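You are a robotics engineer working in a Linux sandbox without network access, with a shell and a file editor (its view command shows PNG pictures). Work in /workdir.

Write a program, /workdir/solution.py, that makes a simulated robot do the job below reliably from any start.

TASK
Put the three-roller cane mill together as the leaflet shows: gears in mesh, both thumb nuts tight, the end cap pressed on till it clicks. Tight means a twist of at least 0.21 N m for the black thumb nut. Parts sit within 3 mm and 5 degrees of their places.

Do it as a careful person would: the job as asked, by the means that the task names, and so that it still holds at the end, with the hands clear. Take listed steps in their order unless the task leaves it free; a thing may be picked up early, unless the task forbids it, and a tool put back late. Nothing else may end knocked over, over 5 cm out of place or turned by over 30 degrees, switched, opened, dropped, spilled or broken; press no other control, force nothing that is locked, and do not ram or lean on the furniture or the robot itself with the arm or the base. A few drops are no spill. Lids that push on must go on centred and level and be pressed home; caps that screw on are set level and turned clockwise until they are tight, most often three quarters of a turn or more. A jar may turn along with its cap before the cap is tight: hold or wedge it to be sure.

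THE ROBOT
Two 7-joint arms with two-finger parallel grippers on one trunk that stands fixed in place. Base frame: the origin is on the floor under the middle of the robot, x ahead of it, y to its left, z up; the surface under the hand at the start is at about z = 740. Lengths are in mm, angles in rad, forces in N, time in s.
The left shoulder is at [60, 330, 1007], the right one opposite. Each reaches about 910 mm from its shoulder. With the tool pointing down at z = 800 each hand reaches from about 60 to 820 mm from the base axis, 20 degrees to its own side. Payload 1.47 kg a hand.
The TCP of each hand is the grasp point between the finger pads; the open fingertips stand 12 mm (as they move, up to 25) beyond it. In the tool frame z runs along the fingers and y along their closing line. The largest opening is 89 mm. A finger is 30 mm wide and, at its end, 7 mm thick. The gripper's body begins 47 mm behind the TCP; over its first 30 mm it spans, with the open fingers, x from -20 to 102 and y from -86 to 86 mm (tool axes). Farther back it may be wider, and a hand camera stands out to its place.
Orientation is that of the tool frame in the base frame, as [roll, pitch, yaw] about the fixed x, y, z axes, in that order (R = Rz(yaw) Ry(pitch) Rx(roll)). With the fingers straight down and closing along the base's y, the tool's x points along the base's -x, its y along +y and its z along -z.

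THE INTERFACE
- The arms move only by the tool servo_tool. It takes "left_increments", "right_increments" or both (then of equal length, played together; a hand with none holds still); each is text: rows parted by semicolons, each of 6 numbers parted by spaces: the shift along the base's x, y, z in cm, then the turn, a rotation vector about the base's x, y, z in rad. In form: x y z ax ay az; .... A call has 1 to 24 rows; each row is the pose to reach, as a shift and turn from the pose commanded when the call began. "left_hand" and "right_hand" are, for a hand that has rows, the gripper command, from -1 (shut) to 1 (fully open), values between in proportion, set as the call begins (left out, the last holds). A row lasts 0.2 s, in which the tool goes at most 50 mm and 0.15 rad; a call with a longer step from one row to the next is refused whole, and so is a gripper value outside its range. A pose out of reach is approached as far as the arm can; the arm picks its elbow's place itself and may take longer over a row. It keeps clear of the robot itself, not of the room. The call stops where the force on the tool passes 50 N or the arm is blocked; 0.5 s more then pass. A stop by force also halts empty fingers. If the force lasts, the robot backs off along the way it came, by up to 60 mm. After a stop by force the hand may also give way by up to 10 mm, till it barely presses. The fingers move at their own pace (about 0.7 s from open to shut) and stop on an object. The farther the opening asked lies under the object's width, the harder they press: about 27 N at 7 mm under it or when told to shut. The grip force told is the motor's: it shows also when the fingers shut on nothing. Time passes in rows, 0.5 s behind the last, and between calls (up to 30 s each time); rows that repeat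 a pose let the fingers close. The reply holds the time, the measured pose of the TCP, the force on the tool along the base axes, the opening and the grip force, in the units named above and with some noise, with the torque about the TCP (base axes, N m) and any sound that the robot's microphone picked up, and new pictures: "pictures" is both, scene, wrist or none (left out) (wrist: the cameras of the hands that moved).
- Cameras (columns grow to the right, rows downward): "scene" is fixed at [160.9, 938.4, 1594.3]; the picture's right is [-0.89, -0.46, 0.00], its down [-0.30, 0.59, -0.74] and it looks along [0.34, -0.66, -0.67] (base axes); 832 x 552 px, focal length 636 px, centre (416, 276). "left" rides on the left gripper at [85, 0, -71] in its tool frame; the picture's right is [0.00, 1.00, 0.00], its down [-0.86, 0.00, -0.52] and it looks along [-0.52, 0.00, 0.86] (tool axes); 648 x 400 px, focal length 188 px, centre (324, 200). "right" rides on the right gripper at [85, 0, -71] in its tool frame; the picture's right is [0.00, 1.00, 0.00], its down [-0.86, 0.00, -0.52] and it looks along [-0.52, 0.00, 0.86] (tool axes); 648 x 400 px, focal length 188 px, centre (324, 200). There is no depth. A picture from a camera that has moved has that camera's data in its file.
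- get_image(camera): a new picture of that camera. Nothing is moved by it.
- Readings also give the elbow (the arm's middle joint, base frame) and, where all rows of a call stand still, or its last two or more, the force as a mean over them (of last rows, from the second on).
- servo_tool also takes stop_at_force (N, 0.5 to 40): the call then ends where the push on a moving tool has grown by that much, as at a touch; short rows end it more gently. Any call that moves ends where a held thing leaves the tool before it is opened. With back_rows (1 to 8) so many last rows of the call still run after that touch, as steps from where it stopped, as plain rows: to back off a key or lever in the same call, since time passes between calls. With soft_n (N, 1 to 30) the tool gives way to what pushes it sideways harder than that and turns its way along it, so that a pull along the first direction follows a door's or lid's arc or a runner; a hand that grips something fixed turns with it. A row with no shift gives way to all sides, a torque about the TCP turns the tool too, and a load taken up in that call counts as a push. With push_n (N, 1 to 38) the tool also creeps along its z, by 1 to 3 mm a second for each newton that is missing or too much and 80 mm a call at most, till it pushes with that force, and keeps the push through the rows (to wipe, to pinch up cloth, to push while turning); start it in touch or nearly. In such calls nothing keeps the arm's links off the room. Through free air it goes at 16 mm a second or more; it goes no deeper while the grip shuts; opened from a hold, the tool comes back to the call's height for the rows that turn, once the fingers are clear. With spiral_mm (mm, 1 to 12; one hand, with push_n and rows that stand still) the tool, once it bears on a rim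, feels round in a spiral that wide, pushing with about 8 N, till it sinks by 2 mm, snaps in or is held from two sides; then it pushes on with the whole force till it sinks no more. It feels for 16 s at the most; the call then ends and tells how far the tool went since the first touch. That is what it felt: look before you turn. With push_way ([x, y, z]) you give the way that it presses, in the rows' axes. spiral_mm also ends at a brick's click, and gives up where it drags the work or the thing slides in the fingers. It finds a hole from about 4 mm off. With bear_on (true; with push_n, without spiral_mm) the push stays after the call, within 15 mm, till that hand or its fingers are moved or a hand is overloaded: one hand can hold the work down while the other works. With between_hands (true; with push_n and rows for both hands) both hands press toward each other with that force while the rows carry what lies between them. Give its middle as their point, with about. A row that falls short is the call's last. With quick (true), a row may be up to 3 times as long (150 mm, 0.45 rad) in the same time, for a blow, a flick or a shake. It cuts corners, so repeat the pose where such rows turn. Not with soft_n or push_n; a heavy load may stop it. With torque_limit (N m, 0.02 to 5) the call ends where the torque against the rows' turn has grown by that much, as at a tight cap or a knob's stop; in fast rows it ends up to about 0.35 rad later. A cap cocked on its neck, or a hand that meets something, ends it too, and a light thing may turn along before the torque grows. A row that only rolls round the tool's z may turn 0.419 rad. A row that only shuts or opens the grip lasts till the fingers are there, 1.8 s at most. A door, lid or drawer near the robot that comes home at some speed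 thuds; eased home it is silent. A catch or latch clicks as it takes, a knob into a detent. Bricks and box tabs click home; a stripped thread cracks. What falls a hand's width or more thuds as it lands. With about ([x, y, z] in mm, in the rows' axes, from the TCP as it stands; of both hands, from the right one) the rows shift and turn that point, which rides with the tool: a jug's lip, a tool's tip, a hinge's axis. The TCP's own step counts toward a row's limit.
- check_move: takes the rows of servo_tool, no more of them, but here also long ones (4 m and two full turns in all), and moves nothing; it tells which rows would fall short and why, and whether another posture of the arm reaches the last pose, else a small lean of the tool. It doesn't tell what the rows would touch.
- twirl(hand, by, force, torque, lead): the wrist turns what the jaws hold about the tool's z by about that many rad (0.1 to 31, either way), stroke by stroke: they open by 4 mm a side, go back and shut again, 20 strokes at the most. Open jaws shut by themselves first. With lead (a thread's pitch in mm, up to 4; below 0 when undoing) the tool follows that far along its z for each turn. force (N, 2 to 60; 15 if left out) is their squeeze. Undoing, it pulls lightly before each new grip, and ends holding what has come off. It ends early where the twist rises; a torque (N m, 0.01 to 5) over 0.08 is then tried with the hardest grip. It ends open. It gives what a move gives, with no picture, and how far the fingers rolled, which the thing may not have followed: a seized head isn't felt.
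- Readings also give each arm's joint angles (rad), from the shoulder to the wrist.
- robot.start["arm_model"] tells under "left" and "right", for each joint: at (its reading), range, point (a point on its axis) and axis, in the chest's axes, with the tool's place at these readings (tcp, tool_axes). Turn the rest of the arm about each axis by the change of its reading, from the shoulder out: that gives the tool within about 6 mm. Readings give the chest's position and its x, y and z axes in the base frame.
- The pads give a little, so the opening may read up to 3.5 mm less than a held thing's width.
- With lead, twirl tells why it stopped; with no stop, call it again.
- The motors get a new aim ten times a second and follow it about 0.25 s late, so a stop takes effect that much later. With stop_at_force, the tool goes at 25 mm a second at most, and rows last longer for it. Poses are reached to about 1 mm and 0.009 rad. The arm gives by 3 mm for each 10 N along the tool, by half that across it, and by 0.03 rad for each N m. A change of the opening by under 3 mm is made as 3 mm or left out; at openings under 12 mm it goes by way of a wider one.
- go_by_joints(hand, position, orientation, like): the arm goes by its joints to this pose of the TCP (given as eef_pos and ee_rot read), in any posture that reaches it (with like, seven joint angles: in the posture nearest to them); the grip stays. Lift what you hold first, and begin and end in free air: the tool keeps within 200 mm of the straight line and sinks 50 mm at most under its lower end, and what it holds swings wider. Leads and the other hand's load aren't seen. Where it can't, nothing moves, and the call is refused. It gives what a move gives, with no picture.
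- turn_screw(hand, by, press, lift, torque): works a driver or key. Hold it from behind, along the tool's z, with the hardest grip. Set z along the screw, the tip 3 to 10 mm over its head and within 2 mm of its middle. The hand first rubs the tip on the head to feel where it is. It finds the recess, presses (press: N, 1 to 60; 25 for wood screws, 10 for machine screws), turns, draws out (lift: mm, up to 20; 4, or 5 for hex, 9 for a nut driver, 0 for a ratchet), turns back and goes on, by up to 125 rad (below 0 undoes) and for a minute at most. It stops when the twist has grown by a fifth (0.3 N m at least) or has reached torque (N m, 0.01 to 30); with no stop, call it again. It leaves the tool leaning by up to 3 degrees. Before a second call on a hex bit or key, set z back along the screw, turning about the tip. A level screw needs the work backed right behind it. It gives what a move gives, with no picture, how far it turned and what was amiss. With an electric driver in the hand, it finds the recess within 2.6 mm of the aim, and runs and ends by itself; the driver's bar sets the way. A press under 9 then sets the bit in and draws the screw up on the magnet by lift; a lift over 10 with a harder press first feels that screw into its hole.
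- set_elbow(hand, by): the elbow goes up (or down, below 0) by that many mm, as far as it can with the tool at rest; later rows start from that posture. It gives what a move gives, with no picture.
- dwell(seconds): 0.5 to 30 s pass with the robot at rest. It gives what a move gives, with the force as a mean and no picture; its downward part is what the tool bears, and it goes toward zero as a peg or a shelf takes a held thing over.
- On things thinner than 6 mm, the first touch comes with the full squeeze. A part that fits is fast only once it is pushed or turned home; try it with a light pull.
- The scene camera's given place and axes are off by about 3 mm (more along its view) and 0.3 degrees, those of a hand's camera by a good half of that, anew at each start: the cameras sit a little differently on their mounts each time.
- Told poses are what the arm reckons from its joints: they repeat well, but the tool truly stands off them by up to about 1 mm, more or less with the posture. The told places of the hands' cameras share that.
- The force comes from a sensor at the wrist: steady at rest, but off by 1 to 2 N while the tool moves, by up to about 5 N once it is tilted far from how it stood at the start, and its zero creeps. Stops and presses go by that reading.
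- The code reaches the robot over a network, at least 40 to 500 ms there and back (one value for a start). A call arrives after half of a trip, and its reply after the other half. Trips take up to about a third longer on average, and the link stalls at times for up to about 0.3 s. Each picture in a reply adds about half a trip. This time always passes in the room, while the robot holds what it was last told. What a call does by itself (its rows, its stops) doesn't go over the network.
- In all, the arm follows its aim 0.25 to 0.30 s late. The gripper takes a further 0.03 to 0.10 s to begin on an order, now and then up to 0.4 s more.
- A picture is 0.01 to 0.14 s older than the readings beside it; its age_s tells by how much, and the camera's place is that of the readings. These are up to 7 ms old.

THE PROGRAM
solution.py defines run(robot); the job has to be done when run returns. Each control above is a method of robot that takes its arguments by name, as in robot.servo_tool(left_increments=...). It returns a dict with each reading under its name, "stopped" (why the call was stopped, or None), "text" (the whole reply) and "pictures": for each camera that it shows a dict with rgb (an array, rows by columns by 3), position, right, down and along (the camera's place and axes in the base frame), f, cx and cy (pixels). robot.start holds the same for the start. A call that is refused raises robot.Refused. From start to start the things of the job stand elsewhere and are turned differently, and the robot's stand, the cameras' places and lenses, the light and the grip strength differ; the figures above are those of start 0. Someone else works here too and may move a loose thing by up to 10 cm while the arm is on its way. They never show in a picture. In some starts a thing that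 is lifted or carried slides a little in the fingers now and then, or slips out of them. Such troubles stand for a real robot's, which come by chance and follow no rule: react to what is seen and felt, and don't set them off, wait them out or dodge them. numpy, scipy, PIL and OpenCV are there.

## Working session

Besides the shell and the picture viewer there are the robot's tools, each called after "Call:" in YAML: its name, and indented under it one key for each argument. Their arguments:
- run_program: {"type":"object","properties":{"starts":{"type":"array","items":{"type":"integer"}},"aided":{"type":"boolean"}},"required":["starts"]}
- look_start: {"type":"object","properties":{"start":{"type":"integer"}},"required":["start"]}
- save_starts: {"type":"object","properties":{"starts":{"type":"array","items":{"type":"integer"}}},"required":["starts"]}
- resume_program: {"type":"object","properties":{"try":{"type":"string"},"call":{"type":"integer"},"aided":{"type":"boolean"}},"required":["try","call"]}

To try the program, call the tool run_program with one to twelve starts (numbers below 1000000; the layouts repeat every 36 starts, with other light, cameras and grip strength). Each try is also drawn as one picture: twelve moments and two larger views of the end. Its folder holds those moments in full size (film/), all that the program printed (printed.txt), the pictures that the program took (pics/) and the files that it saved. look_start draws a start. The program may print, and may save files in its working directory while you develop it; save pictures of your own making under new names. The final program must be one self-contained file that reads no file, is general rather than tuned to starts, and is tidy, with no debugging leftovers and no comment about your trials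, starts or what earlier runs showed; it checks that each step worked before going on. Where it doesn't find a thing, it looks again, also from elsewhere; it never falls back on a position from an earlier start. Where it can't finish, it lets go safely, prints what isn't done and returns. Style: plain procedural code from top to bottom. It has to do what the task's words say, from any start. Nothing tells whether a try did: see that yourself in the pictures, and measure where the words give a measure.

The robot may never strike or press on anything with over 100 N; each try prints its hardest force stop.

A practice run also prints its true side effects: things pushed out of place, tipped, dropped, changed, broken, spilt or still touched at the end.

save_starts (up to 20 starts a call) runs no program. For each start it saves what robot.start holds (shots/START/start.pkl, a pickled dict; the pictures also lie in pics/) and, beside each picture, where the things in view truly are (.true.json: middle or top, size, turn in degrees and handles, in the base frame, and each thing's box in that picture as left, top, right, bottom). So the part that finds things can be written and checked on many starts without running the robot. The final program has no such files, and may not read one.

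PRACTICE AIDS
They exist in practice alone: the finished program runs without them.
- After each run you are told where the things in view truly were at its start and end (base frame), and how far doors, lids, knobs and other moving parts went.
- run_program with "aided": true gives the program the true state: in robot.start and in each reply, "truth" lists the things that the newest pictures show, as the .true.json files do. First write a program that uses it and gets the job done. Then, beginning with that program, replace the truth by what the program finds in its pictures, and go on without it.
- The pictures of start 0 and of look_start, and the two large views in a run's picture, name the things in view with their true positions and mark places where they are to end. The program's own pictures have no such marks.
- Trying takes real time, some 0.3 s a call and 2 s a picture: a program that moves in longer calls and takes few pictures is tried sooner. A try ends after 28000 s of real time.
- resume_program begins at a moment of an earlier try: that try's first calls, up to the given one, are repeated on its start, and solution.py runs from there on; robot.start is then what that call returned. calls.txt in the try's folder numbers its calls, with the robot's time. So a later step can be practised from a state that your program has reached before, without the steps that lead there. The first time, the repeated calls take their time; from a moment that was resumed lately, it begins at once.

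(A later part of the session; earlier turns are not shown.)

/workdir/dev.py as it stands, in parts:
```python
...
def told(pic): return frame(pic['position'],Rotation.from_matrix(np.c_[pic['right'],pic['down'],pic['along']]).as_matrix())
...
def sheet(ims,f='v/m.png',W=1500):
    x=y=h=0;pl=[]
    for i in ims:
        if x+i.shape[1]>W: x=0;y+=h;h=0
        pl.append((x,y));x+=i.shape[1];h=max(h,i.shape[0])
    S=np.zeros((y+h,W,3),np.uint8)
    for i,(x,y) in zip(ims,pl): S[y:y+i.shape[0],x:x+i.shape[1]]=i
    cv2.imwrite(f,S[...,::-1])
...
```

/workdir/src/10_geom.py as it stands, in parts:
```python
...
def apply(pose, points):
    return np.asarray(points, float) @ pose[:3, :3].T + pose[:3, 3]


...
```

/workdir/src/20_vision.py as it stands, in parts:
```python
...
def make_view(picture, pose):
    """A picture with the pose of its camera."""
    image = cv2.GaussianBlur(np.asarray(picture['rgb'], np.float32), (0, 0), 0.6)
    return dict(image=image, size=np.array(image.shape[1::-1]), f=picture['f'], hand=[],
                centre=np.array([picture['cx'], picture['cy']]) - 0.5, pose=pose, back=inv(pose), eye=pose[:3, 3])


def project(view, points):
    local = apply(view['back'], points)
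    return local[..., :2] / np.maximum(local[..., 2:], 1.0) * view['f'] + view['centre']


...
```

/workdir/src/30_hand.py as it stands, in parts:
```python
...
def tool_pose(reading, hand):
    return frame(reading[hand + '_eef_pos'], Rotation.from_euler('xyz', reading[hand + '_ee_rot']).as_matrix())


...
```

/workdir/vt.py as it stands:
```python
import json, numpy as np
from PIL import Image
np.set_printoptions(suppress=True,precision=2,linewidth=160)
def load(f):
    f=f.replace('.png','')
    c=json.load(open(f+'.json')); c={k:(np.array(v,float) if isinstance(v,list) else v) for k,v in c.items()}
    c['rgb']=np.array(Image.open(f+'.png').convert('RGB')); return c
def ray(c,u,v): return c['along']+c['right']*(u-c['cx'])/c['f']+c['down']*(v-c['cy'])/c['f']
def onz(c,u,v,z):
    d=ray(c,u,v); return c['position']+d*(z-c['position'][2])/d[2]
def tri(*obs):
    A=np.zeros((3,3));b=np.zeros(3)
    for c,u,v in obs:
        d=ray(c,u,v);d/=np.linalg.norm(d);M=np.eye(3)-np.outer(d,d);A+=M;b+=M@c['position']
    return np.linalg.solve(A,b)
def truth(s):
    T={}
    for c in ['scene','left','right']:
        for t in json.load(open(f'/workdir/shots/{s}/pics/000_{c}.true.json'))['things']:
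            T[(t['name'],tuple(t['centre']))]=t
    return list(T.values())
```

```bash
cd /workdir; cat src/80_job.py
```

```text
# ---------------------------------------------------------------- handling parts

def nearest(poses, pose):
    return max(poses, key=lambda one: np.trace(one[:3, :3].T @ pose[:3, :3]))


def rule_out(thing, why):
    """Drops a find that has come to nothing, so that others go first from now on."""
    forget(thing)
    NOW['missed'].append(thing)
    raise RuntimeError('the %s %s' % (thing['kind'], why))


def locate(thing, views, reach, swing):
    """Fits a loose thing in close views; the last of them has to show it."""
    shape, others = SHAPES[thing['kind']], bodies(thing)
    pose = settle(shape, thing['pose'], views, others, reach, swing)
    if shape['squat']:
        pose = identify(shape, pose, views, others)
    note('view', len(views), thing['kind'], pose, (pose - thing['pose'])[:3, 3], 'like', likeness(shape, pose, views[-1:], others), colour_match(shape, pose, views[-1:], others))  #DEV
    dev_draw('pick', views[-1], [(shape, pose)])  #DEV
    if likeness(shape, pose, views[-1:], others) < 0.6 * LEAST_LIKENESS[thing['kind']]:
        rule_out(thing, 'is not where it was')
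    thing['pose'] = pose


def inspect(hand, thing, place, turn=None, opening=None):
    """Looks at a loose thing from above a place on it, and at its neighbours. Returns the view."""
    top = apply(thing['pose'], SHAPES[thing['kind']]['cloud'])[:, 2].max()
    view = look_from_above(hand, np.r_[place[:2], top], 140, turn, opening)
    locate(thing, [view], 9, 0.15)
    review(view)
    return view


def pick(hand, hold, thing, x):
    """Looks closely at a thing and takes it up."""
    shape = SHAPES[thing['kind']]
    grasp = best_pick(hand, hold, thing, room_maps(height_map(thing)))[1] @ inv(hold['grip'])
    place = grasp[:3, 3] if thing['kind'] == 'crank' else apply(thing['pose'], shape['middle'])
    turn = hand_turn(yaw_of(grasp), np.clip(np.arcsin(grasp[2, 0]), 0, 0.7))
    views = [inspect(hand, thing, place, turn, hold['width'] + SPARE_OPENING)]
    hold = choose_hold(thing, x, [hand])[2]
    if hold is None:
        raise RuntimeError('the %s hand finds no hold on the %s' % (hand, thing['kind']))
    thing['pose'] = best_pick(hand, hold, thing, room_maps(height_map(thing)))[1]
    grasp, width = thing['pose'] @ inv(hold['grip']), hold['width']
    rise = min(50, apply(thing['pose'], shape['cloud'])[:, 2].max() + 12 - apply(grasp, hand_cloud(width))[:, 2].min())
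    hold[hand + ' failed'] = hold.get(hand + ' failed', 0) + 2
    move_in(hand, shifted(grasp, UP * rise), width + SPARE_OPENING)
    views.append(look(hand))
    locate(thing, views, 0, 0)
    thing['pose'] = nearest(poses_of(thing), grasp @ hold['grip'])
    if lean_of(inv(thing['pose']) @ grasp @ hold['grip']) > 0.25:
        raise RuntimeError('the %s lies otherwise than it seemed' % thing['kind'])
    grasp = thing['pose'] @ inv(hold['grip'])
    if follow(hand, [shifted(grasp, UP * rise), grasp], 4, stop_at_force=6):
        raise RuntimeError('the fingers met something beside the %s' % thing['kind'])
    follow(hand, [grasp] * 2, opening=width - 9)
    if abs(gap(hand) - width) > 4:
        follow(hand, [grasp] * 2, opening=width + SPARE_OPENING)
        raise RuntimeError('the fingers missed the %s' % thing['kind'])
    hold[hand + ' failed'] -= 2
    forget(thing)
    grip = inv(tool(hand)) @ thing['pose']
    grip[1, 3] = hold['grip'][1, 3]
    ARMS[hand]['held'] = dict(kind=thing['kind'], hold=hold, width=width, grip=grip)
    fit_held(hand, look(hand))
    if follow(hand, [shifted(tool(hand), UP * 12)], 6):
        raise RuntimeError('the %s does not come up' % thing['kind'])


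def move_in(hand, goal, opening=None):
    """Goes to a pose close to things: straight if that is clear, else over them."""
    points, start = laden_cloud(hand), tool(hand)
    shift, turn = (goal - start)[:3, 3], rot_vector(goal[:3, :3] @ start[:3, :3].T)
    if norm(turn) < 0.9 and norm(shift) < 250 and (opening is None or abs(opening - gap(hand)) < 4):
        for via in (frame(start[:3, 3] + shift * [1, 1, 0.5], goal[:3, :3]), frame(start[:3, 3] + shift * [1, 1, 0], goal[:3, :3])):
            path = [frame(start[:3, 3] + (via - start)[:3, 3] * k, rot(turn * k) @ start[:3, :3]) for k in np.linspace(0, 1, 12)]
            if clearance(points, path, grown(height_map(), 8)).min() > 5 and spare_reach(hand, via) > 0:
                if follow(hand, [via, via, goal, goal], 30) or not arrived(hand, goal):
                    raise RuntimeError('the %s arm was stopped on its way' % hand)
                return
    travel(hand, goal, opening)


def hand_over(hand, **facts):
    """Counts the held part among the things on the table again. Returns it."""
    held, ARMS[hand]['held'] = ARMS[hand]['held'], None
    THINGS.append(dict(kind=held['kind'], pose=tool(hand) @ held['grip'], **facts))
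    return THINGS[-1]


def withdraw(hand, width):
    """Opens the fingers from a width and draws them up."""
    follow(hand, [tool(hand)] * 2, opening=width + SPARE_OPENING)
    follow(hand, [raised(hand, tool(hand), tool(hand)[2, 3] + 50)], 20)


def set_down(hand):
    """Puts the held part down on a clear spot of the table, and looks how it has come to rest."""
    held = ARMS[hand]['held']
    spot = best_spot(hand, held['hold'], held['kind'], height_map())[1]
    if spot is None:
        raise RuntimeError('there is no room to put the %s down' % held['kind'])
    note('SPOT', held['kind'], spot, spot @ inv(held['grip']))  #DEV
    travel(hand, shifted(spot @ inv(held['hold']['grip']), UP * 20))
    fit_held(hand, look(hand))
    carry_to(hand, shifted(spot, UP * 6))
    carry_to(hand, shifted(spot, -UP * 3), 1.0, stop_at_force=3)
    thing = hand_over(hand)
    withdraw(hand, held['width'])
    view = look_from_above(hand, apply(spot, SHAPES[held['kind']]['middle']), 180, None, 60)
    forget(thing)
    find(held['kind'], [view], [spot])
    if lacking(held['kind']):
        raise RuntimeError('the %s is not where it was left' % held['kind'])


def slide_out(thing):
    """Slides a thing that no hand can take over the table, under shut fingertips."""
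    by = best_slide(thing)
    if by is None:
        rule_out(thing, 'can be neither taken nor slid')
    _, hand, pose = best_press(thing, by)
    note('SLIDE', thing['kind'], thing['pose'], by, hand)  #DEV
    make_way(hand)
    travel(hand, shifted(pose, UP * 25), 0)
    locate(thing, [look(hand)], 3, 0.05)
    if not follow(hand, [shifted(pose, -UP * 10)], 3, stop_at_force=3):
        raise RuntimeError('the fingers missed the %s' % thing['kind'])
    stopped = follow(hand, [tool(hand)] * 10 + [shifted(tool(hand), by)], 8, push_n=10, push_way=[0, 0, -1])
    follow(hand, [raised(hand, tool(hand), tool(hand)[2, 3] + 30)], 10)
    if stopped:
        raise RuntimeError('the %s does not slide' % thing['kind'])
    thing['pose'] = shifted(thing['pose'], by)


# ---------------------------------------------------------------- fitting parts

def carry_to(hand, pose, step=5.0, **options):
    """Moves the held part to a pose."""
    return follow(hand, [pose @ inv(ARMS[hand]['held']['grip'])], step, **options)


def aim(hand, kind, x):
    """Brings the held part over its seat, measuring both. Returns the seat."""
    held, keyed = ARMS[hand]['held'], kind in ('gear', 'crank')
    seat, views = best_seat(hand, held['hold'], kind, x, height_map())[1], []
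    mate = mate_height(seat)
    for height in (45, 15, 4):
        start = on_square(seat) if keyed else seat
        over = shifted(start, UP * (mate + height - start[2, 3]))
        if height == 45:
            turn = (start @ inv(held['grip']))[:3, :3]
            for aside in (70, -70) if kind == 'plate' else (0,):
                views.append(look_from_above(hand, np.r_[seat[:2, 3], mate] + aside * turn[:, 1], 100, turn))
        elif height == 15:
            move_in(hand, over @ inv(held['grip']))
            views.append(look(hand))
        else:
            carry_to(hand, over)
            return seat
        fit_held(hand, views[-1])
        fit_mill(views)
        seat = nearest(seats_for(kind, x), seat)
        if keyed or kind == 'cap':
            seat = shifted(seat, fit_square(roller_under(seat), views))


def miss(hand, pose):
    """How far the held part is from a pose."""
    return (tool(hand) @ ARMS[hand]['held']['grip'] - pose)[:3, 3]


def push(hand, force, rows=4, **options):
    follow(hand, [tool(hand)] * rows, push_n=force, push_way=[0, 0, -1], **options)


def feel_in(hand, goal, turns=(0, 0, 0)):
    """Lowers the held part to a pose. Where it sticks it is pushed, then feels round, then takes the next turn."""
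    for turn in turns:
        pose = goal @ frame(turn=UP * turn)
        if turn:
            carry_to(hand, shifted(pose, UP * (miss(hand, pose)[2] + 4)), stop_at_force=12)
        carry_to(hand, shifted(pose, -UP * 3), 2.0, stop_at_force=5)
        note('LOWER', ARMS[hand]['held']['kind'], miss(hand, pose))  #DEV
        for options in ({}, dict(spiral_mm=4)):
            stuck = miss(hand, pose)[2]
            if stuck > (4.5 if options else 2.5):
                push(hand, 9, **options)
                note('SPIRAL' if options else 'PUSH', miss(hand, pose))  #DEV
                if 3 < miss(hand, pose)[2] < stuck - 1.5:
                    pose = shifted(pose, miss(hand, pose) * [1, 1, 0])
                    carry_to(hand, shifted(pose, -UP * 3), 2.0, stop_at_force=5)
        if 4.5 < miss(hand, pose)[2] < 12:
            fit_held(hand, look(hand))
        if miss(hand, pose)[2] < 4.5:
            return shifted(pose, miss(hand, pose) * [1, 1, 0])
    raise RuntimeError('the %s does not go in' % ARMS[hand]['held']['kind'])


def key_on(hand, seat):
    """Slips a gear or the crank onto its square, turns it to where it belongs and lowers it.

    It is turned a little too far and back, which leaves the square in the middle of its play.
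    """
    start = on_square(seat)
    at = feel_in(hand, start, (0, 0.12, -0.12, 0.25, -0.25, 0.45, -0.45, 0.7))
    seat = shifted(seat, (at - start)[:3, 3])
    above = shifted(seat, UP * min(miss(hand, seat)[2] + 3, (start - seat)[2, 3]))
    beyond = np.clip(wrap(yaw_of(seat) - yaw_of(at)), -0.06, 0.06)
    for pose in (above @ frame(turn=UP * beyond), above):
        carry_to(hand, pose, torque_limit=0.5)
    feel_in(hand, seat, (0, 0.1, -0.1, 0.2, -0.2))


def holds_fast(hand):
    """Whether the held part withstands a light pull."""
    before = tool(hand)
    follow(hand, [shifted(before, UP * 12)], 1.0, stop_at_force=10)
    note('PULL', (tool(hand) - before)[:3, 3], NOW['reading'][hand + '_force'])  #DEV
    return (tool(hand) - before)[2, 3] < 3


def press_on(hand, seat):
    """Presses the cap onto its pin till it has clicked on, which shows by a pull."""
    for force in (16, 24, 32):
        carry_to(hand, seat, 1.5, stop_at_force=4)
        note('CAP touch', miss(hand, seat))  #DEV
        if miss(hand, seat)[2] > 4.5:
            push(hand, 9, spiral_mm=4)
            note('CAP spiral', miss(hand, seat))  #DEV
        if miss(hand, seat)[2] < 4.5:
            seat = shifted(seat, miss(hand, seat) * [1, 1, 0])
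            push(hand, force, 10)
            note('CAP push', miss(hand, seat))  #DEV
        push(hand, 4)
        if holds_fast(hand):
            return
    raise RuntimeError('the cap does not click on')


def screw_on(hand, seat):
    """Starts a thumb nut on its stud, which shows by a pull."""
    axes = tool(hand)[:3, :3] * [[1], [1], [0]]
    for offset in ((0, 0), (-1.7, 0), (1.7, 0), (0, 1.7), (0, -1.7), (-3.4, 0), (3.4, 0)):
        aimed = shifted(seat, axes[:, :2] @ offset)
        carry_to(hand, shifted(aimed, UP * 12))
        carry_to(hand, aimed, 1.0, stop_at_force=4)
        start, axis = tool(hand), seat[:3, 3] + miss(hand, seat)
        note('NUT touch', miss(hand, seat))  #DEV
        follow(hand, [turned(start, -UP * a, axis) for a in np.linspace(0.1, STROKE, 15)], push_n=5, torque_limit=0.3)
        note('NUT turned', miss(hand, seat), NOW['reading'][hand + '_force'])  #DEV
        if holds_fast(hand):
            return
    raise RuntimeError('the nut does not take its thread')


def twirl_tight(hand):
    """Turns a started nut with the wrist till the twist has risen. Returns whether it did."""
    push(hand, 2)
    for _ in range(6):
        stopped = act('twirl', hand=hand, by=25, force=15, torque=TIGHT, lead=1.1)['stopped']
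        note('TWIRL', tool(hand), gap(hand), stopped, extra_text())  #DEV
        if stopped and 'torque asked' in stopped:
            return True
    return False


def wind_tight(hand, nut, width):
    """The same for a hand that leans: it swings about the stud till the twist has stopped two strokes in a row."""
    axis, at, stops = nut['pose'][:3, 3], tool(hand), 0
    start = turned(at, UP * STROKE, axis)
    for stroke in range(1, 50):
        sunk = shifted(start, -UP * min(5, 0.25 * stroke))
        arc = [turned(sunk, -UP * angle, axis) for angle in np.linspace(0, STROKE, 14)]
        follow(hand, [at] * 2, opening=width + 12, commanded=at)
        follow(hand, arc[:1 + round(13 * wrap(yaw_of(start) - yaw_of(at)) / STROKE)][::-1] + arc[:1], commanded=at)
        follow(hand, arc[:1] * 3, opening=width - 9, commanded=arc[0])
        stopped = follow(hand, arc[1:], commanded=arc[0], torque_limit=TIGHT)
        at, stops = (tool(hand), stops + 1) if stopped else (arc[-1], 0)
        note('WIND', stroke, stops, NOW['reading'][hand + '_torque'], NOW['reading'][hand + '_force'])  #DEV
        if stops == 2:
            return True
    return False


FITTERS = {'nut': screw_on, 'gear': key_on, 'crank': key_on, 'cap': press_on}


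def fit_part(hand, kind, x):
    """Fits the held part to its seat, lets it go and looks at it."""
    seat, width = aim(hand, kind, x), ARMS[hand]['held']['width']
    FITTERS.get(kind, feel_in)(hand, seat)
    thing = hand_over(hand, seat=inv(the_bed()['pose']) @ seat)
    if kind == 'nut' and not (twirl_tight(hand) if lean_of(tool(hand)) > 3 else wind_tight(hand, thing, width)):
        NOW['faults'].append('a thumb nut does not get tight')
    if kind == 'gear':
        roller_under(seat)['seat'][:3, :3] = thing['seat'][:3, :3]
    move_mill(the_bed()['pose'])
    withdraw(hand, width)
    if not is_seated(thing, look(hand)) and not is_seated(thing, look_from_above(hand, seat[:3, 3], 150)):
        forget(thing)
        raise RuntimeError('the %s is not seen in its seat' % kind)


def take_on(hand, hold, thing, x):
    """Picks a thing up, and fits it at x if the hold allows; else it is put down where it is handier."""
    make_way(hand)
    pick(hand, hold, thing, x)
    if best_seat(hand, ARMS[hand]['held']['hold'], thing['kind'], x, height_map())[0] < np.inf:
        fit_part(hand, thing['kind'], x)
    else:
        set_down(hand)


def make_reachable(thing, x):
    """Looks closely at a thing that seems to offer no hold. If that is so, a neighbour is moved or the thing slid out."""
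    middle = apply(thing['pose'], SHAPES[thing['kind']]['middle'])
    hand = min(HANDS, key=lambda one: abs(norm((ARMS[one]['shoulder'] - middle)[:2]) - 450))
    make_way(hand)
    inspect(hand, thing, middle, None, 60)
    if choose_hold(thing, x)[0] == np.inf:
        other = in_the_way(thing, x)
        note('BLOCKED', thing['kind'], other and other['kind'])  #DEV
        if other:
            take_on(*choose_hold(other, None)[1:], other, None)
        else:
            slide_out(thing)


def advance(step):
    """Takes the handiest of the parts that a step still needs, and fits it or puts it where that can be done."""
    wanted = dict(open_seats(step)[::-1])
    if 'gear' in wanted:
        seat = seats_for('gear', wanted['gear'])[0]
        make_way(builder())
        views = [look_from_above(builder(), seat[:3, 3], 130)]
        fit_mill(views)
        fit_square(roller_under(seat), views)
    cost, hand, hold, thing = np.inf, None, None, None
    spares = sorted((one for one in loose() if one['kind'] in wanted), key=lambda one: quarter_turns(one['pose']))
    if not spares:
        raise RuntimeError('no %s is found' % ' or '.join(wanted))
    for one in spares:
        plan = choose_hold(one, wanted[one['kind']], limit=cost)
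        if plan[0] < cost:
            cost, hand, hold, thing = *plan, one
    if thing is None:
        make_reachable(spares[0], wanted[spares[0]['kind']])
    else:
        note('STEP', thing['kind'], wanted[thing['kind']], 'cost', cost, hand, hold['cost'], thing['pose'])  #DEV
        take_on(hand, hold, thing, wanted[thing['kind']])


def recover():
    """Gets the hands free and clear; a part that is still held is put down."""
    for hand in HANDS:
        held = ARMS[hand]['held']
        if not holding(hand) and (held or NOW['reading'][hand + '_gripper_force'] > 5):
            ARMS[hand]['held'] = None
            follow(hand, [tool(hand)] * 2, opening=gap(hand) + 20)
        if tool(hand)[2, 3] < 980:
            stuck = follow(hand, [raised(hand, tool(hand), tool(hand)[2, 3] + 30)], 5, stop_at_force=12)
            if stuck and holding(hand):
                hand_over(hand)
                withdraw(hand, held['width'])
        if holding(hand):
            make_way(hand)
            set_down(hand)


def assemble(views):
    """Works through the leaflet's steps. After a mishap it looks everything over; it gives up when it gets no further."""
    tries, lost = 0, True
    lost = NOW.pop('upset', True)  #DEV
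    while next_step() and tries < PATIENCE and not NOW['faults']:
        NOW['upset'] = lost; dev_state(); del NOW['upset']  #DEV
        if len(fitted()) >= NOW.get('upto', 99): return  #DEV
        done = len(fitted())
        try:
            if lost:
                recover()
                survey(views)
                lost = False
            advance(next_step())
        except (RuntimeError, NOW['robot'].Refused) as trouble:
            note('TROUBLE', trouble)  #DEV
            print('Trying again:', trouble)
            lost = True
        tries, views = 0 if len(fitted()) > done else tries + 1, []
    dev_state()  #DEV


def finish():
    """Takes the hands clear, and tells what is left undone."""
    for _ in range(3):
        try:
            recover()
            for hand in HANDS:
                park(hand)
            break
        except (RuntimeError, NOW['robot'].Refused) as trouble:
            note('TROUBLE', trouble)  #DEV
            print('While taking the hands clear:', trouble)
    undone = NOW['faults'] + ['a %s is not fitted' % kind for step in STEPS for kind, _ in open_seats(step)]
    note('END', undone)  #DEV
    print('Not done: %s.' % '; '.join(undone) if undone else 'The mill is together.')


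def run(robot):
    NOW.update(robot=robot, reading=robot.start, missed=[], faults=[], surveys=0)
    for hand in HANDS:
        learn_arm(hand, robot.start)
        calibrate(hand, robot.start['pictures'][hand], robot.start)
    assemble([hand_view(hand, robot.start['pictures'][hand], robot.start) for hand in HANDS])
    finish()
```

```bash
cd /workdir; ls runs | grep 022; for s in 1 14 20 29 34 3 5 7; do echo "== $s"; ./lg 022_start$s 'TROUBLE|END|SURVEY|SLIDE|BLOCKED|UNWOUND' 150; done
```

```text
022_start1
022_start14
022_start20
022_start29
022_start3
022_start34
022_start5
022_start7
== 1
  41.5 #13 SURVEY lacks []
1139.6 #402 TROUBLE the gear slipped out of the fingers
1165.4 #413 SURVEY lacks []
1313.4 #483 END []
== 14
  40.8 #13 SURVEY lacks []
1293.4 #509 END []
== 20
  42.6 #13 SURVEY lacks []
 138.2 #53 BLOCKED dark roller bush
 222.8 #88 UNWOUND left <459.9 520.0 1067.2|179.9 -0.1 25.5> [-0.4,-0.1,-0.0,1.9,0.0,1.4,0.0] None
 525.4 #213 TROUBLE the bush slipped out of the fingers
 557.5 #225 SURVEY lacks []
1131.8 #347 TROUBLE the gear slipped out of the fingers
1163.9 #359 SURVEY lacks []
1341.1 #437 TROUBLE the crank slipped out of the fingers
1376.8 #450 SURVEY lacks []
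1478.6 #496 END []
== 29
  43.8 #13 SURVEY lacks []
 285.6 #112 TROUBLE the fingers met something beside the plate
 321.7 #124 SURVEY lacks []
 338.7 #129 TROUBLE the fingers met something beside the plate
 369.9 #140 SURVEY lacks []
 386.1 #145 TROUBLE the fingers met something beside the plate
 422.4 #157 SURVEY lacks []
 439.4 #162 TROUBLE the fingers met something beside the plate
 471.3 #173 SURVEY lacks []
 487.2 #178 TROUBLE the fingers met something beside the plate
 523.2 #190 SURVEY lacks []
 539.5 #195 TROUBLE the fingers met something beside the plate
 571.2 #206 SURVEY lacks []
 587.9 #211 TROUBLE the fingers met something beside the plate
 623.5 #223 SURVEY lacks []
 642.1 #228 TROUBLE the fingers met something beside the plate
 674.0 #239 SURVEY lacks []
 689.3 #244 TROUBLE the fingers met something beside the plate
 725.2 #256 SURVEY lacks []
 742.4 #261 TROUBLE the fingers met something beside the plate
 774.3 #272 SURVEY lacks []
1978.7 #649 END []
== 34
  42.7 #13 SURVEY lacks []
1205.5 #389 END []
== 3
  29.8 #8 UNWOUND right <460.4 -519.9 1067.1|179.9 -0.2 -25.5> [-0.4,-0.1,-0.0,1.9,-0.0,1.4,0.0] None
  42.3 #14 SURVEY lacks []
1030.4 #348 END []
== 5
  40.5 #13 SURVEY lacks []
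1141.7 #389 END []
== 7
  39.2 #12 SURVEY lacks []
1172.4 #373 END []
```

```bash
cd /workdir; ./lr 022_start29 106 130 230 'find|resurvey'; echo ...; ./lr 022_start29 255 300 230 'find|resurvey'
```

```text
 274.4 #106 L 3 <628.4 333.4 886.6|-179.9 0.7 -119.0> err [-0.6,-0.3,0.0] F [-0.2,-0.6,-0.2] op 37.70 0.10  
 274.4 #107 SEATED pillar [0.05,0.04,0.17] 0.00 like 0.48
 274.4 #107 STEP plate 0 cost 10.75 left 1.50 <540.1 287.8 738.7|0.0 0.0 89.7>
 274.4 #107 travel left heights [154,152]
 278.4 #108 L 9 <539.8 374.1 848.4|179.9 -0.1 -90.6> err [0.09,0.4,-0.17] F [0.7,-0.2,0.0] op 53.60 0.00  
 278.4 #109 view 1 plate <539.9 287.8 739.4|0.0 0.0 89.8> [-0.2,-0.02,0.75] like 0.85 1.00
 282.0 #110 L 6 <540.4 317.3 788.7|-180.0 -0.1 -90.1> err [0.4,-0.49,0.26] F [-0.1,-0.2,-0.1] op 53.60 0.10  
 282.0 #111 view 2 plate <540.0 288.3 739.7|0.0 0.0 -90.2> [0.06,0.46,0.26] like 0.85 1.00
 285.6 #112 L 8 <541.0 318.5 768.3|-179.9 -0.1 -90.1> err [0.94,0.25,3.6] F [0.2,-0.9,1.2] op 53.60 0.00 TOUCH8
 285.6 #112 TROUBLE the fingers met something beside the plate
 287.8 #113 L 7 <539.8 318.5 798.2|-180.0 -0.1 -90.1> err [-1.2,0.0,-0.1] F [0.0,-0.2,-0.1] op 53.60 0.10  
 287.8 #113 travel left heights [119,114,172,231,289]
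 296.4 #115 L 33 <460.2 519.8 1067.0|179.9 -0.1 25.6> err [0.3,-0.3,0.0] F [0.0,-0.1,-0.3] op 53.60 0.10  
 296.4 #115 travel right heights [328,326,324,322,321,320]
 301.6 #116 R 20 <548.3 -109.9 1060.0|179.9 -14.2 0.1> err [0.42,-0.16,0.0] F [-0.1,0.3,-0.3] op 88.80 0.10  
 301.6 #117 travel right heights [320,321,322,323,324,326]
 307.1 #118 R 20 <459.2 -519.2 1067.2|-180.0 0.1 -25.4> err [-0.7,0.7,0.2] F [-0.1,0.6,0.1] op 88.80 0.10  
 307.1 #118 travel left heights [327,324,322,321,320,320]
 312.3 #119 L 19 <517.5 130.5 1060.3|-179.9 -13.9 -0.1> err [-0.38,0.24,0.3] F [0.2,-0.3,0.1] op 88.80 0.10  
 312.3 #120 travel left heights [320,320,320,320,320]
 317.2 #121 L 16 <578.0 420.7 1059.6|179.8 -14.5 0.2> err [0.12,0.44,-0.4] F [0.0,-0.4,0.2] op 88.80 0.10  
 317.2 #122 travel left heights [320,320,320,320]
 321.7 #123 L 14 <497.8 670.1 1059.8|-179.7 -14.3 -0.3> err [-0.08,-0.16,-0.2] F [0.0,-0.4,0.1] op 88.80 0.10  
 321.7 #124 mill <631.5 216.6 740.3|0.0 0.0 90.9> moved [0.71,0.28,0.33] share 0.65 edges 0.55
 321.7 #124 SURVEY lacks []
 321.7 #124 STEP plate 0 cost 11.08 left 1.50 <540.7 287.6 739.6|0.0 0.0 -90.1>
 321.7 #124 travel left heights [320,295,270,246,222,199,177]
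 331.0 #125 L 23 <541.3 201.6 909.6|179.9 -0.0 90.1> err [-0.1,-0.15,0.08] F [0.0,0.0,0.2] op 53.60 0.00  
 331.0 #126 view 1 plate <539.6 288.3 739.6|0.0 0.0 -90.0> [-1.05,0.65,-0.01] like 0.87 1.00
 335.1 #127 L 10 <539.3 318.4 788.8|179.9 -0.0 90.0> err [-0.35,0.11,0.17] F [0.0,-0.2,0.4] op 53.60 0.00  
 335.1 #128 view 2 plate <539.9 287.7 740.0|0.0 0.0 89.8> [0.27,-0.55,0.43] like 0.86 1.00
 338.7 #129 L 8 <541.0 317.9 767.9|179.5 -0.0 89.6> err [1.02,0.16,2.85] F [-0.3,0.1,0.4] op 53.60 0.00 TOUCH8
 338.7 #129 TROUBLE the fingers met something beside the plate
 341.0 #130 L 7 <540.2 317.7 798.1|179.9 0.2 89.7> err [-0.8,-0.2,0.2] F [-0.3,-0.5,0.0] op 53.60 0.10  
 341.0 #130 travel left heights [119,119,181,244,307]
...
 725.2 #255 L 14 <492.1 661.4 1059.5|180.0 -14.1 0.1> err [-0.17,-0.04,-0.5] F [0.5,0.0,0.0] op 88.80 0.10  
 725.2 #256 mill <631.3 216.7 740.5|0.0 0.0 90.8> moved [-0.18,0.58,0.0] share 0.65 edges 0.57
 725.2 #256 SURVEY lacks []
 725.2 #256 STEP plate 0 cost 19.08 left 1.50 <540.8 287.5 740.5|0.0 0.0 -90.2>
 725.2 #256 travel left heights [320,293,267,242,218,194,170]
 734.2 #257 L 22 <540.9 201.3 910.6|179.7 -0.5 89.5> err [-0.36,-0.28,0.18] F [0.3,0.1,0.3] op 53.60 0.00  
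 734.2 #258 view 1 plate <539.9 288.1 740.1|0.0 0.0 -90.1> [-0.88,0.58,-0.43] like 0.86 1.00
 738.3 #259 L 10 <540.0 318.3 789.3|-180.0 0.2 89.8> err [0.07,0.24,0.2] F [0.3,0.0,0.5] op 53.60 0.10  
 738.3 #260 view 2 plate <539.9 287.8 739.9|0.0 0.0 89.9> [-0.01,-0.22,-0.14] like 0.86 1.00
 742.4 #261 L 8 <541.3 318.0 768.0|179.6 -0.1 90.3> err [1.34,0.16,3.03] F [0.4,0.0,-0.3] op 53.60 0.10 TOUCH8
 742.4 #261 TROUBLE the fingers met something beside the plate
 744.6 #262 L 7 <540.2 318.3 798.0|-180.0 0.1 90.4> err [-1.1,0.3,0.0] F [0.4,0.3,0.0] op 53.60 0.10  
 744.6 #262 travel left heights [120,120,181,244,307]
 749.3 #263 L 18 <460.0 520.1 1067.2|-179.8 -0.2 25.1> err [0.1,0.0,0.2] F [0.4,0.0,0.0] op 53.60 0.00  
 749.3 #263 travel right heights [327,325,324,322,321,320]
 754.1 #264 R 19 <582.7 -157.4 1060.5|-179.9 -14.2 -0.2> err [-0.03,-0.23,0.5] F [0.0,0.2,-0.5] op 88.80 0.10  
 754.1 #265 travel right heights [320,321,323,324,325,327]
 759.4 #266 R 19 <459.6 -519.8 1066.7|-179.9 -0.2 -25.3> err [-0.3,0.1,-0.3] F [-0.3,0.4,-0.2] op 88.80 0.10  
 759.4 #266 travel left heights [327,326,324,323,322,321]
 765.0 #267 L 21 <552.9 82.1 1060.2|179.7 -14.2 0.0> err [0.17,-0.73,0.2] F [0.0,0.4,-0.3] op 88.80 0.00  
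 765.0 #268 travel left heights [320,320,320,320,320]
 769.9 #269 L 16 <612.5 373.9 1059.6|-179.7 -14.3 0.1> err [-0.23,1.07,-0.4] F [0.3,0.0,-0.1] op 88.80 0.00  
 769.9 #270 travel left heights [320,319,319,320]
 774.3 #271 L 14 <533.1 622.1 1060.6|180.0 -14.5 -0.2> err [0.37,-0.73,0.6] F [0.0,-0.3,-0.1] op 88.80 0.00  
 774.3 #272 mill <631.3 216.1 739.9|0.0 0.0 90.8> moved [0.01,-0.63,-0.62] share 0.67 edges 0.57
 774.3 #272 SURVEY lacks []
 774.3 #272 STEP plate 0 cost 20.81 left 1.50 <540.4 287.1 740.1|0.0 0.0 89.8>
 774.3 #272 travel left heights [321,269,218,170,125]
 783.1 #273 L 20 <539.3 373.0 849.4|180.0 -0.0 -90.1> err [-0.56,0.01,-0.61] F [-0.1,0.4,0.0] op 53.60 0.00  
 783.1 #274 view 1 plate <539.8 287.3 739.8|0.0 0.0 89.8> [-0.62,0.17,-0.33] like 0.85 1.00
 786.9 #275 L 7 <540.1 317.4 789.1|180.0 -0.0 -90.1> err [0.22,0.13,0.31] F [0.1,0.2,-0.2] op 53.60 0.00  
 786.9 #276 view 2 plate <539.8 287.7 739.8|0.0 0.0 -90.2> [-0.03,0.48,0.08] like 0.86 1.00
 790.2 #277 L 8 <541.0 317.6 768.1|-179.5 -0.0 -90.1> err [1.14,-0.14,3.23] F [-1.5,-0.1,5.3] op 53.60 0.10  
 791.5 #278 L 2 <543.4 317.3 769.0|-179.7 0.1 -90.2> err [3.54,-0.44,4.13] F [2.6,0.5,9.3] op 40.00 23.80  
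 791.5 #279 held fresh plate change [-0.21,0.11,0.0] [0.12,0.01,-0.0] share 0.84 edges 0.72
 793.7 #280 L 3 <538.8 318.0 771.5|179.4 0.3 -90.1> err [-4.6,0.7,-9.5] F [0.4,0.1,-3.9] op 40.00 22.90  
 793.7 #280 travel left heights [141,158,171,179]
 799.0 #281 L 20 <559.5 300.7 923.5|-179.7 -0.1 -89.6> err [-0.24,-0.39,1.98] F [-0.1,0.0,-3.6] op 40.00 23.60  
 799.0 #282 travel left heights [184,200,200,165]
 804.0 #283 L 16 <699.9 303.2 922.6|-179.4 0.2 -89.0> err [0.18,0.11,0.13] F [-0.2,0.3,-3.7] op 40.00 23.20  
 804.0 #284 held  plate change [-0.07,-0.02,0.27] [-0.02,0.05,0.0] share 0.83 edges 0.72
 804.0 #284 mill <630.7 216.0 740.6|0.0 0.0 90.7> moved [-0.54,-0.02,0.7] share 0.54 edges 0.46
 804.0 #284 mill <630.7 216.0 740.6|0.0 0.0 90.7> moved [-0.54,-0.02,0.7] share 0.54 edges 0.46
 804.0 #284 mill <630.7 216.0 740.6|0.0 0.0 90.7> moved [-0.54,-0.02,0.7] share 0.54 edges 0.46
 804.0 #284 travel left heights [183,192,200]
 814.1 #285 L 13 <629.8 245.9 939.7|-179.9 0.1 -89.0> err [-0.49,0.03,-0.07] F [0.7,0.2,-3.3] op 40.00 23.70  
 814.1 #286 held  plate change [-0.07,-0.1,0.19] [-0.01,-0.01,0.0] share 0.86 edges 0.74
 814.1 #286 mill <630.7 216.0 740.6|0.0 0.0 90.7> moved [-0.01,0.01,-0.0] share 0.54 edges 0.46
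 814.1 #286 mill <630.7 216.0 740.6|0.0 0.0 90.7> moved [-0.01,0.01,-0.0] share 0.54 edges 0.46
 814.1 #286 mill <630.7 216.0 740.6|0.0 0.0 90.7> moved [-0.01,0.01,-0.0] share 0.54 edges 0.46
 819.8 #287 L 3 <630.6 245.6 928.8|-179.2 0.2 -89.6> err [0.4,-0.29,-0.05] F [0.2,0.4,-3.5] op 40.00 23.50  
 828.5 #289 L 35 <630.1 246.6 866.3|-179.8 -0.0 -89.4> err [-0.1,0.71,5.76] F [0.1,0.4,-3.0] op 40.00 23.40 TOUCH11
 828.5 #289 LOWER plate [-0.23,0.65,2.82]
 830.2 #290 L 4 <630.7 246.7 862.7|-179.8 -0.2 -89.4> err [0.6,0.1,-3.6] F [-2.2,1.7,5.0] op 40.00 23.90  
 830.2 #290 PUSH [0.37,0.67,-0.69]
 832.5 #291 L 2 <630.6 246.7 862.7|-179.8 -0.2 -89.5> err [-0.1,0.0,0.0] F [0.0,0.4,-0.1] op 53.60 0.00  
 834.1 #292 L 3 <629.6 246.4 907.3|-179.8 -0.2 -89.5> err [-1.0,-0.3,-5.4] F [0.0,0.5,0.1] op 53.60 0.10  
 834.1 #293 SEATED plate [-0.23,0.24,-0.4] -0.19 like 0.84
 834.1 #293 STEP bush 0 cost 0.03 left 0.00 <520.3 612.7 740.2|0.0 0.0 0.0>
 834.1 #293 travel left heights [173,154,140,126,113,101,88]
 840.7 #294 L 22 <459.8 672.3 828.2|180.0 0.2 -44.9> err [0.77,-0.53,0.09] F [0.1,0.2,0.0] op 45.60 0.00  
 840.7 #295 view 1 bush <519.8 613.1 740.6|0.0 0.0 -0.0> [-0.5,0.47,0.36] like 0.72 0.73
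 847.1 #296 L 6 <519.6 613.3 798.3|179.9 0.1 -60.0> err [-0.23,0.17,0.05] F [0.1,0.5,-0.2] op 45.60 0.10  
 847.1 #297 view 2 bush <519.9 613.0 740.1|0.0 0.0 -0.0> [0.09,-0.13,-0.48] like 0.84 1.00
 857.7 #298 L 7 <520.1 613.1 777.2|179.9 0.1 -60.0> err [0.18,0.1,-0.07] F [0.4,0.2,0.1] op 45.60 0.10  
 859.0 #299 L 2 <520.3 613.1 777.4|179.9 0.1 -60.0> err [0.38,0.1,0.13] F [0.4,0.4,0.1] op 31.60 21.60  
 859.0 #300 held fresh bush change [0.12,-0.04,0.07] [0.01,-0.24,-0.0] share 0.78 edges 0.66
```

```bash
cd /workdir; ls runs/022_start29 | head -30; ls runs/022_start29 | grep -E 'fit_1(0|1)' | head -20; ls shots/29 shots/29/pics 2>/dev/null
```

```text
calls.txt
film
film.png
fit_015_left_pick.jpg
fit_017_left_pick.jpg
fit_020_left_held.jpg
fit_024_left_held.jpg
fit_024_left_mill.jpg
fit_026_left_held.jpg
fit_026_left_mill.jpg
fit_032_left_seated.jpg
fit_034_left_pick.jpg
fit_036_left_pick.jpg
fit_039_left_held.jpg
fit_042_left_held.jpg
fit_042_left_mill.jpg
fit_044_left_held.jpg
fit_044_left_mill.jpg
fit_049_left_seated.jpg
fit_051_left_pick.jpg
fit_053_left_pick.jpg
fit_056_left_held.jpg
fit_060_left_held.jpg
fit_060_left_mill.jpg
fit_062_left_held.jpg
fit_062_left_mill.jpg
fit_067_left_seated.jpg
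fit_069_left_pick.jpg
fit_071_left_pick.jpg
fit_074_left_held.jpg
fit_100_left_held.jpg
fit_100_left_mill.jpg
fit_107_left_seated.jpg
fit_109_left_pick.jpg
fit_111_left_pick.jpg
fit_117_right_mill.jpg
shots/29:
pics
start.pkl

shots/29/pics:
000_left.json
000_left.png
000_left.true.json
000_right.json
000_right.png
000_right.true.json
000_scene.json
000_scene.png
000_scene.true.json
```

View /workdir/runs/022_start29/fit_111_left_pick.jpg

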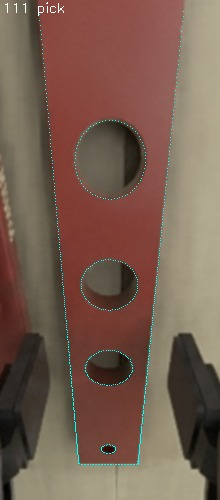

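```bash
cd /workdir; python - <<'E'
import json
for t in json.load(open('shots/29/pics/000_scene.true.json')):
    print(t)
E
grep -n "112" runs/022_start29/calls.txt | cut -c1-400; sed -n 1,5p runs/022_start29/calls.txt | cut -c1-300; grep '#112' runs/022_start29/log.txt
```

```text
time_s
things
35:35 112.6 s servo_tool
112:112 285.6 s servo_tool
402:402 1121.9 s servo_tool
403:403 1123.2 s servo_tool
404:404 1123.5 s get_image
405:405 1125.3 s servo_tool
1 6.0 s servo_tool
2 11.7 s servo_tool
3 13.0 s servo_tool
4 18.9 s servo_tool
5 24.2 s servo_tool
 285.6 #112   follow left 8 <541.0 318.5 768.3|-179.9 -0.1 -90.1> err [0.94, 0.25, 3.6] F [0.2, -0.9, 1.2] op 53.60 0.00 q [0.1, 0.4, -0.1, 2.2, 0.1, 0.6, -1.6] stopped in row 8 (left hand): the force on the tool changed by as much as was asked; the commanded pose now lies on the row's line, as far along as the tool got 
 285.6 #112 TROUBLE the fingers met something beside the plate
```

```bash
cd /workdir; ls runs/022_start29/film; cat dev.py
```

```text
00_0s.png
01_68s.png
02_109s.png
03_182s.png
04_294s.png
05_418s.png
06_654s.png
07_858s.png
08_1068s.png
09_1371s.png
10_1635s.png
11_1979s.png
# offline harness: loads the program's sources
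import os
os.environ['OMP_NUM_THREADS']=os.environ['OPENBLAS_NUM_THREADS']='1'
import glob,pickle,json,time,sys
from vt import load,truth
for _f in sorted(glob.glob('/workdir/src/*.py')): exec(compile(open(_f).read(),_f,'exec'))
np.set_printoptions(suppress=True,precision=2,linewidth=170)
KIND={'red mill bed':'bed','pale short roller':'pale roller','dark long roller':'dark roller','brass bush':'bush','yellow gear':'gear','aluminium pillar':'pillar','red bridge plate':'plate','mill crank':'crank','black thumb nut':'nut','green end cap':'cap','wooden rest block':'block'}
def setup(s):
    st=pickle.load(open(f'/workdir/shots/{s}/start.pkl','rb'))
    for h in HANDS: learn_arm(h,st); calibrate(h,st['pictures'][h],st)
    return st
def told(pic): return frame(pic['position'],Rotation.from_matrix(np.c_[pic['right'],pic['down'],pic['along']]).as_matrix())
def old_view(pic,h,op,tool=None):
    tool=told(pic)@inv(ARMS[h].get('told mount',ARMS[h]['mount'])) if tool is None else tool
    return dict(make_view(pic,tool@ARMS[h]['mount']),tool=tool,hand=[(hand_screen(op),tool)])
def pview(f,op=88.8):
    return old_view(load(f),'left' if 'left' in f.split('/')[-1] else 'right',op)
def draw(view,bodies,zoom=3,pad=12,full=False):
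    P=[project(view,outline(s,p,view)[0]) for s,p in bodies]; P=np.vstack(P+[np.zeros((0,2))])
    if full or not len(P): lo,hi=np.array([0,0]),view['size']
    else: lo=np.maximum(P.min(0)-pad,0).astype(int);hi=np.minimum(P.max(0)+pad,view['size']).astype(int)
    im=(255*(np.clip(view['image'][lo[1]:hi[1],lo[0]:hi[0]],0,255)/255)**.75).astype(np.uint8); z=min(zoom,1300/im.shape[1]); im=cv2.resize(im,None,fx=z,fy=z,interpolation=cv2.INTER_CUBIC)
    for p in P: 
        q=np.round((p-lo+.5)*z-.5).astype(int); im[max(q[1],0):q[1]+(2 if z>2.5 else 1),max(q[0],0):q[0]+(2 if z>2.5 else 1)]=(0,255,255)
    return im
def sheet(ims,f='v/m.png',W=1500):
    x=y=h=0;pl=[]
    for i in ims:
        if x+i.shape[1]>W: x=0;y+=h;h=0
        pl.append((x,y));x+=i.shape[1];h=max(h,i.shape[0])
    S=np.zeros((y+h,W,3),np.uint8)
    for i,(x,y) in zip(ims,pl): S[y:y+i.shape[0],x:x+i.shape[1]]=i
    cv2.imwrite(f,S[...,::-1])
def ortho(view,z=TABLE,res=1.5,x=(150,1000),y=(-450,900)):
    X,Y=np.meshgrid(np.arange(*x,res),np.arange(*y,res),indexing='ij')
    return sample(view['image'],project(view,np.dstack([X,Y,X*0+z])))
def true_things(s,T=None):
    out=[]
    for t in (T or truth(s)):
        k=KIND[t['name']]; c=np.array(t['centre'],float); y=np.radians(t['yaw'])
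        if k=='crank': p=upright(*c,y)@frame(turn=(0,np.radians(t['tilt']),0))@frame((-58,0,-31))
        elif t['tilt']>45: p=None
        else: p=upright(c[0],c[1],t['foot_top_z'][0],y)
        out.append(dict(kind=k,pose=p,centre=c,yaw=y,tilt=t['tilt']))
    return out
def runviews(run):
    """name -> view, with the dev facts in view['facts']"""
    d=glob.glob(f'/workdir/runs/{run}*')[0] if not os.path.isdir(f'/workdir/runs/{run}') else f'/workdir/runs/{run}'
    facts=[]
    with open(d+'/views.pkl','rb') as f:
        while True:
            try: facts.append(pickle.load(f))
            except EOFError: break
    pics=[p for p in sorted(glob.glob(d+'/pics/*.png'),key=lambda p:int(p.split('/')[-1].split('_')[0])) if '/000_' not in p and 'scene' not in p]
    out={}
    for a,p in zip(facts,pics[len(pics)-len(facts):]):
        h=a['hand']; ARMS.setdefault(h,{}).update({'mount':a['mount']@a['error'],'told mount':a['mount']} if 'error' in a else {'mount':a['mount'],'told mount':frame((85,0,-70.6),a['mount'][:3,:3])})
        v=old_view(load(p),h,a['opening'],a.get('tool')); v['name']=a['name']; v['facts']=a; v['file']=p
        if a['held']: v['hand'].append((SHAPES[a['held']['kind']],v['tool']@a['held']['grip']))
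        out[int(a['name'].split('_')[0])]=v
    return out
def crop(v,box,z=4,g=.6):
    im=cv2.imread(v['file'])[...,::-1][box[1]:box[3],box[0]:box[2]]
    return cv2.resize((255*(im/255)**g).astype(np.uint8),None,fx=z,fy=z,interpolation=cv2.INTER_CUBIC)
def samp(lines,counts=None):
    if counts is None: counts=[max(2,int(norm(np.diff(l,axis=0),axis=1).sum()/1.0)) for l in lines]
    P,W=zip(*[along_lines([l],norm(np.diff(l,axis=0),axis=1).sum()/n) for l,n in zip(lines,counts)])
    return np.vstack(P),np.vstack(W),counts
def gfit2(build,par,sig,items,rng=(4,3,3,2,2,1.5,1.5,1),zoom=4,show=True):
    """items: (views,pose,psig[,others]); build(D,k)->(solids,lines)"""
    names=list(par); n=len(names)
    x0=np.r_[[par[k] for k in names],np.zeros(6*len(items))]
    s=np.r_[[sig.get(k,sig['*']) for k in names],np.concatenate([i[2] for i in items])]+1e-6; x=x0.copy()
    def geo(x,k,v,counts=None):
        D=dict(zip(names,x[:n])); so,ex=build(D,k); p=x[n+6*k:n+6*k+6]; T=items[k][1]@frame(p[:3],p[3:])
        if 'cam' in v:
            e=np.array([D.get(v['cam']+a,0)+D.get('c'+a,0) for a in ('x','y','z','rx','ry','rz')])
            T=v['pose']@inv(frame(e[:3],np.radians(e[3:])))@v['back']@T
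        eye=apply(inv(T),v['eye']); L=[l for q in so if q['edged'] for l in solid_lines(q,eye)]+ex
        P,W,counts=samp(L,counts); return apply(T,P),W@T[:3,:3].T,counts,so,T
    for r in rng:
        A=[];b=[];ww=[];keep=[]
        for k,it in enumerate(items):
          for v in it[0]:
            P,W,counts,so,T=geo(x,k,v); uv=project(v,P); N=normals(v,P,W)
            ok=~hidden(P,v['eye'],[(dict(solids=so,middle=np.zeros(3),radius=400),T)],-.2)&in_picture(v,uv,6)&~hidden(P,v['eye'],v['hand'][:it[4] if len(it)>4 else 1]+(it[3] if len(it)>3 else []),1)
            d,w=edge_offsets(v,uv,N,r); w=w*ok
            J=np.zeros((len(P),len(x)))
            for j in list(range(n))+list(range(n+6*k,n+6*k+6)):
                if s[j]>1e-5:
                    xx=x.copy(); e=s[j]*.01; xx[j]+=e; J[:,j]=((project(v,geo(xx,k,v,counts)[0])-uv)*N).sum(1)/e
            m=w>0; A.append(J[m]);b.append(d[m]);ww.append(w[m]); keep.append((v,uv[ok],w[ok]))
        A=np.vstack(A);b=np.concatenate(b);w=np.concatenate(ww)/4
        H=A.T@(A*w[:,None])+np.diag(1/s**2); x=x+np.linalg.solve(H,A.T@(w*b)+(x0-x)/s**2)
    sd=np.sqrt(np.diag(inv(H)))
    print(' '.join(f'{k}={x[j]:.2f}({sd[j]:.2f})' for j,k in enumerate(names)),'rms',np.sqrt((w*b*b).sum()/w.sum()).round(2))
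    if show:
        for k in range(len(items)): print('  ',k,x[n+6*k:n+6*k+3].round(2),np.degrees(x[n+6*k+3:n+6*k+6]).round(2))
    ims=[]
    for v,uv,w in keep:
        if not len(uv): continue
        lo=np.maximum(uv.min(0)-10,0).astype(int);hi=np.minimum(uv.max(0)+10,v['size']).astype(int)
        z=min(zoom,740/(hi-lo)[0]); im=crop(v,(*lo,*hi),z,.7)
        for p,q in zip(uv[::2],w[::2]): cv2.circle(im,tuple(np.round((p-lo+.5)*z-.5).astype(int)),1,(0,255,255) if q>.3 else (255,0,255),-1)
        ims.append(im)
    return ims
fmt=_fmt
if os.path.exists('/workdir/v/m.png'): os.remove('/workdir/v/m.png')
NOW['missed']=[]
```

```bash
cd /workdir; cat > t.py <<'E'
from dev import *
ims=[]
for s in (0,5,29,11):
    st=pickle.load(open(f'/workdir/shots/{s}/start.pkl','rb'))
    pic=st['pictures']['scene']; v=make_view(pic,told(pic))
    at=tool_pose(st,'left')
    c=project(v,apply(at,[0,0,-70])).astype(int)
    x0,y0=max(0,c[0]-65),max(0,c[1]-65)
    im=np.array(pic['rgb'])[y0:y0+130,x0:x0+130]; z=5.5
    im=cv2.resize((255*(im/255)**.6).astype(np.uint8),None,fx=z,fy=z,interpolation=cv2.INTER_CUBIC)
    for y in (-86,-66,66,86):
      for zz in (-47,-77):
        for x in (-20,20):
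            p=project(v,apply(at,[x,y,zz])); cv2.circle(im,tuple(np.round((p-[x0,y0]+.5)*z).astype(int)),2,(0,255,255) if abs(y)>70 else (255,255,0),-1)
    ims.append(im)
sheet(ims)
E
./py t.py
```

```text
(no output)
```

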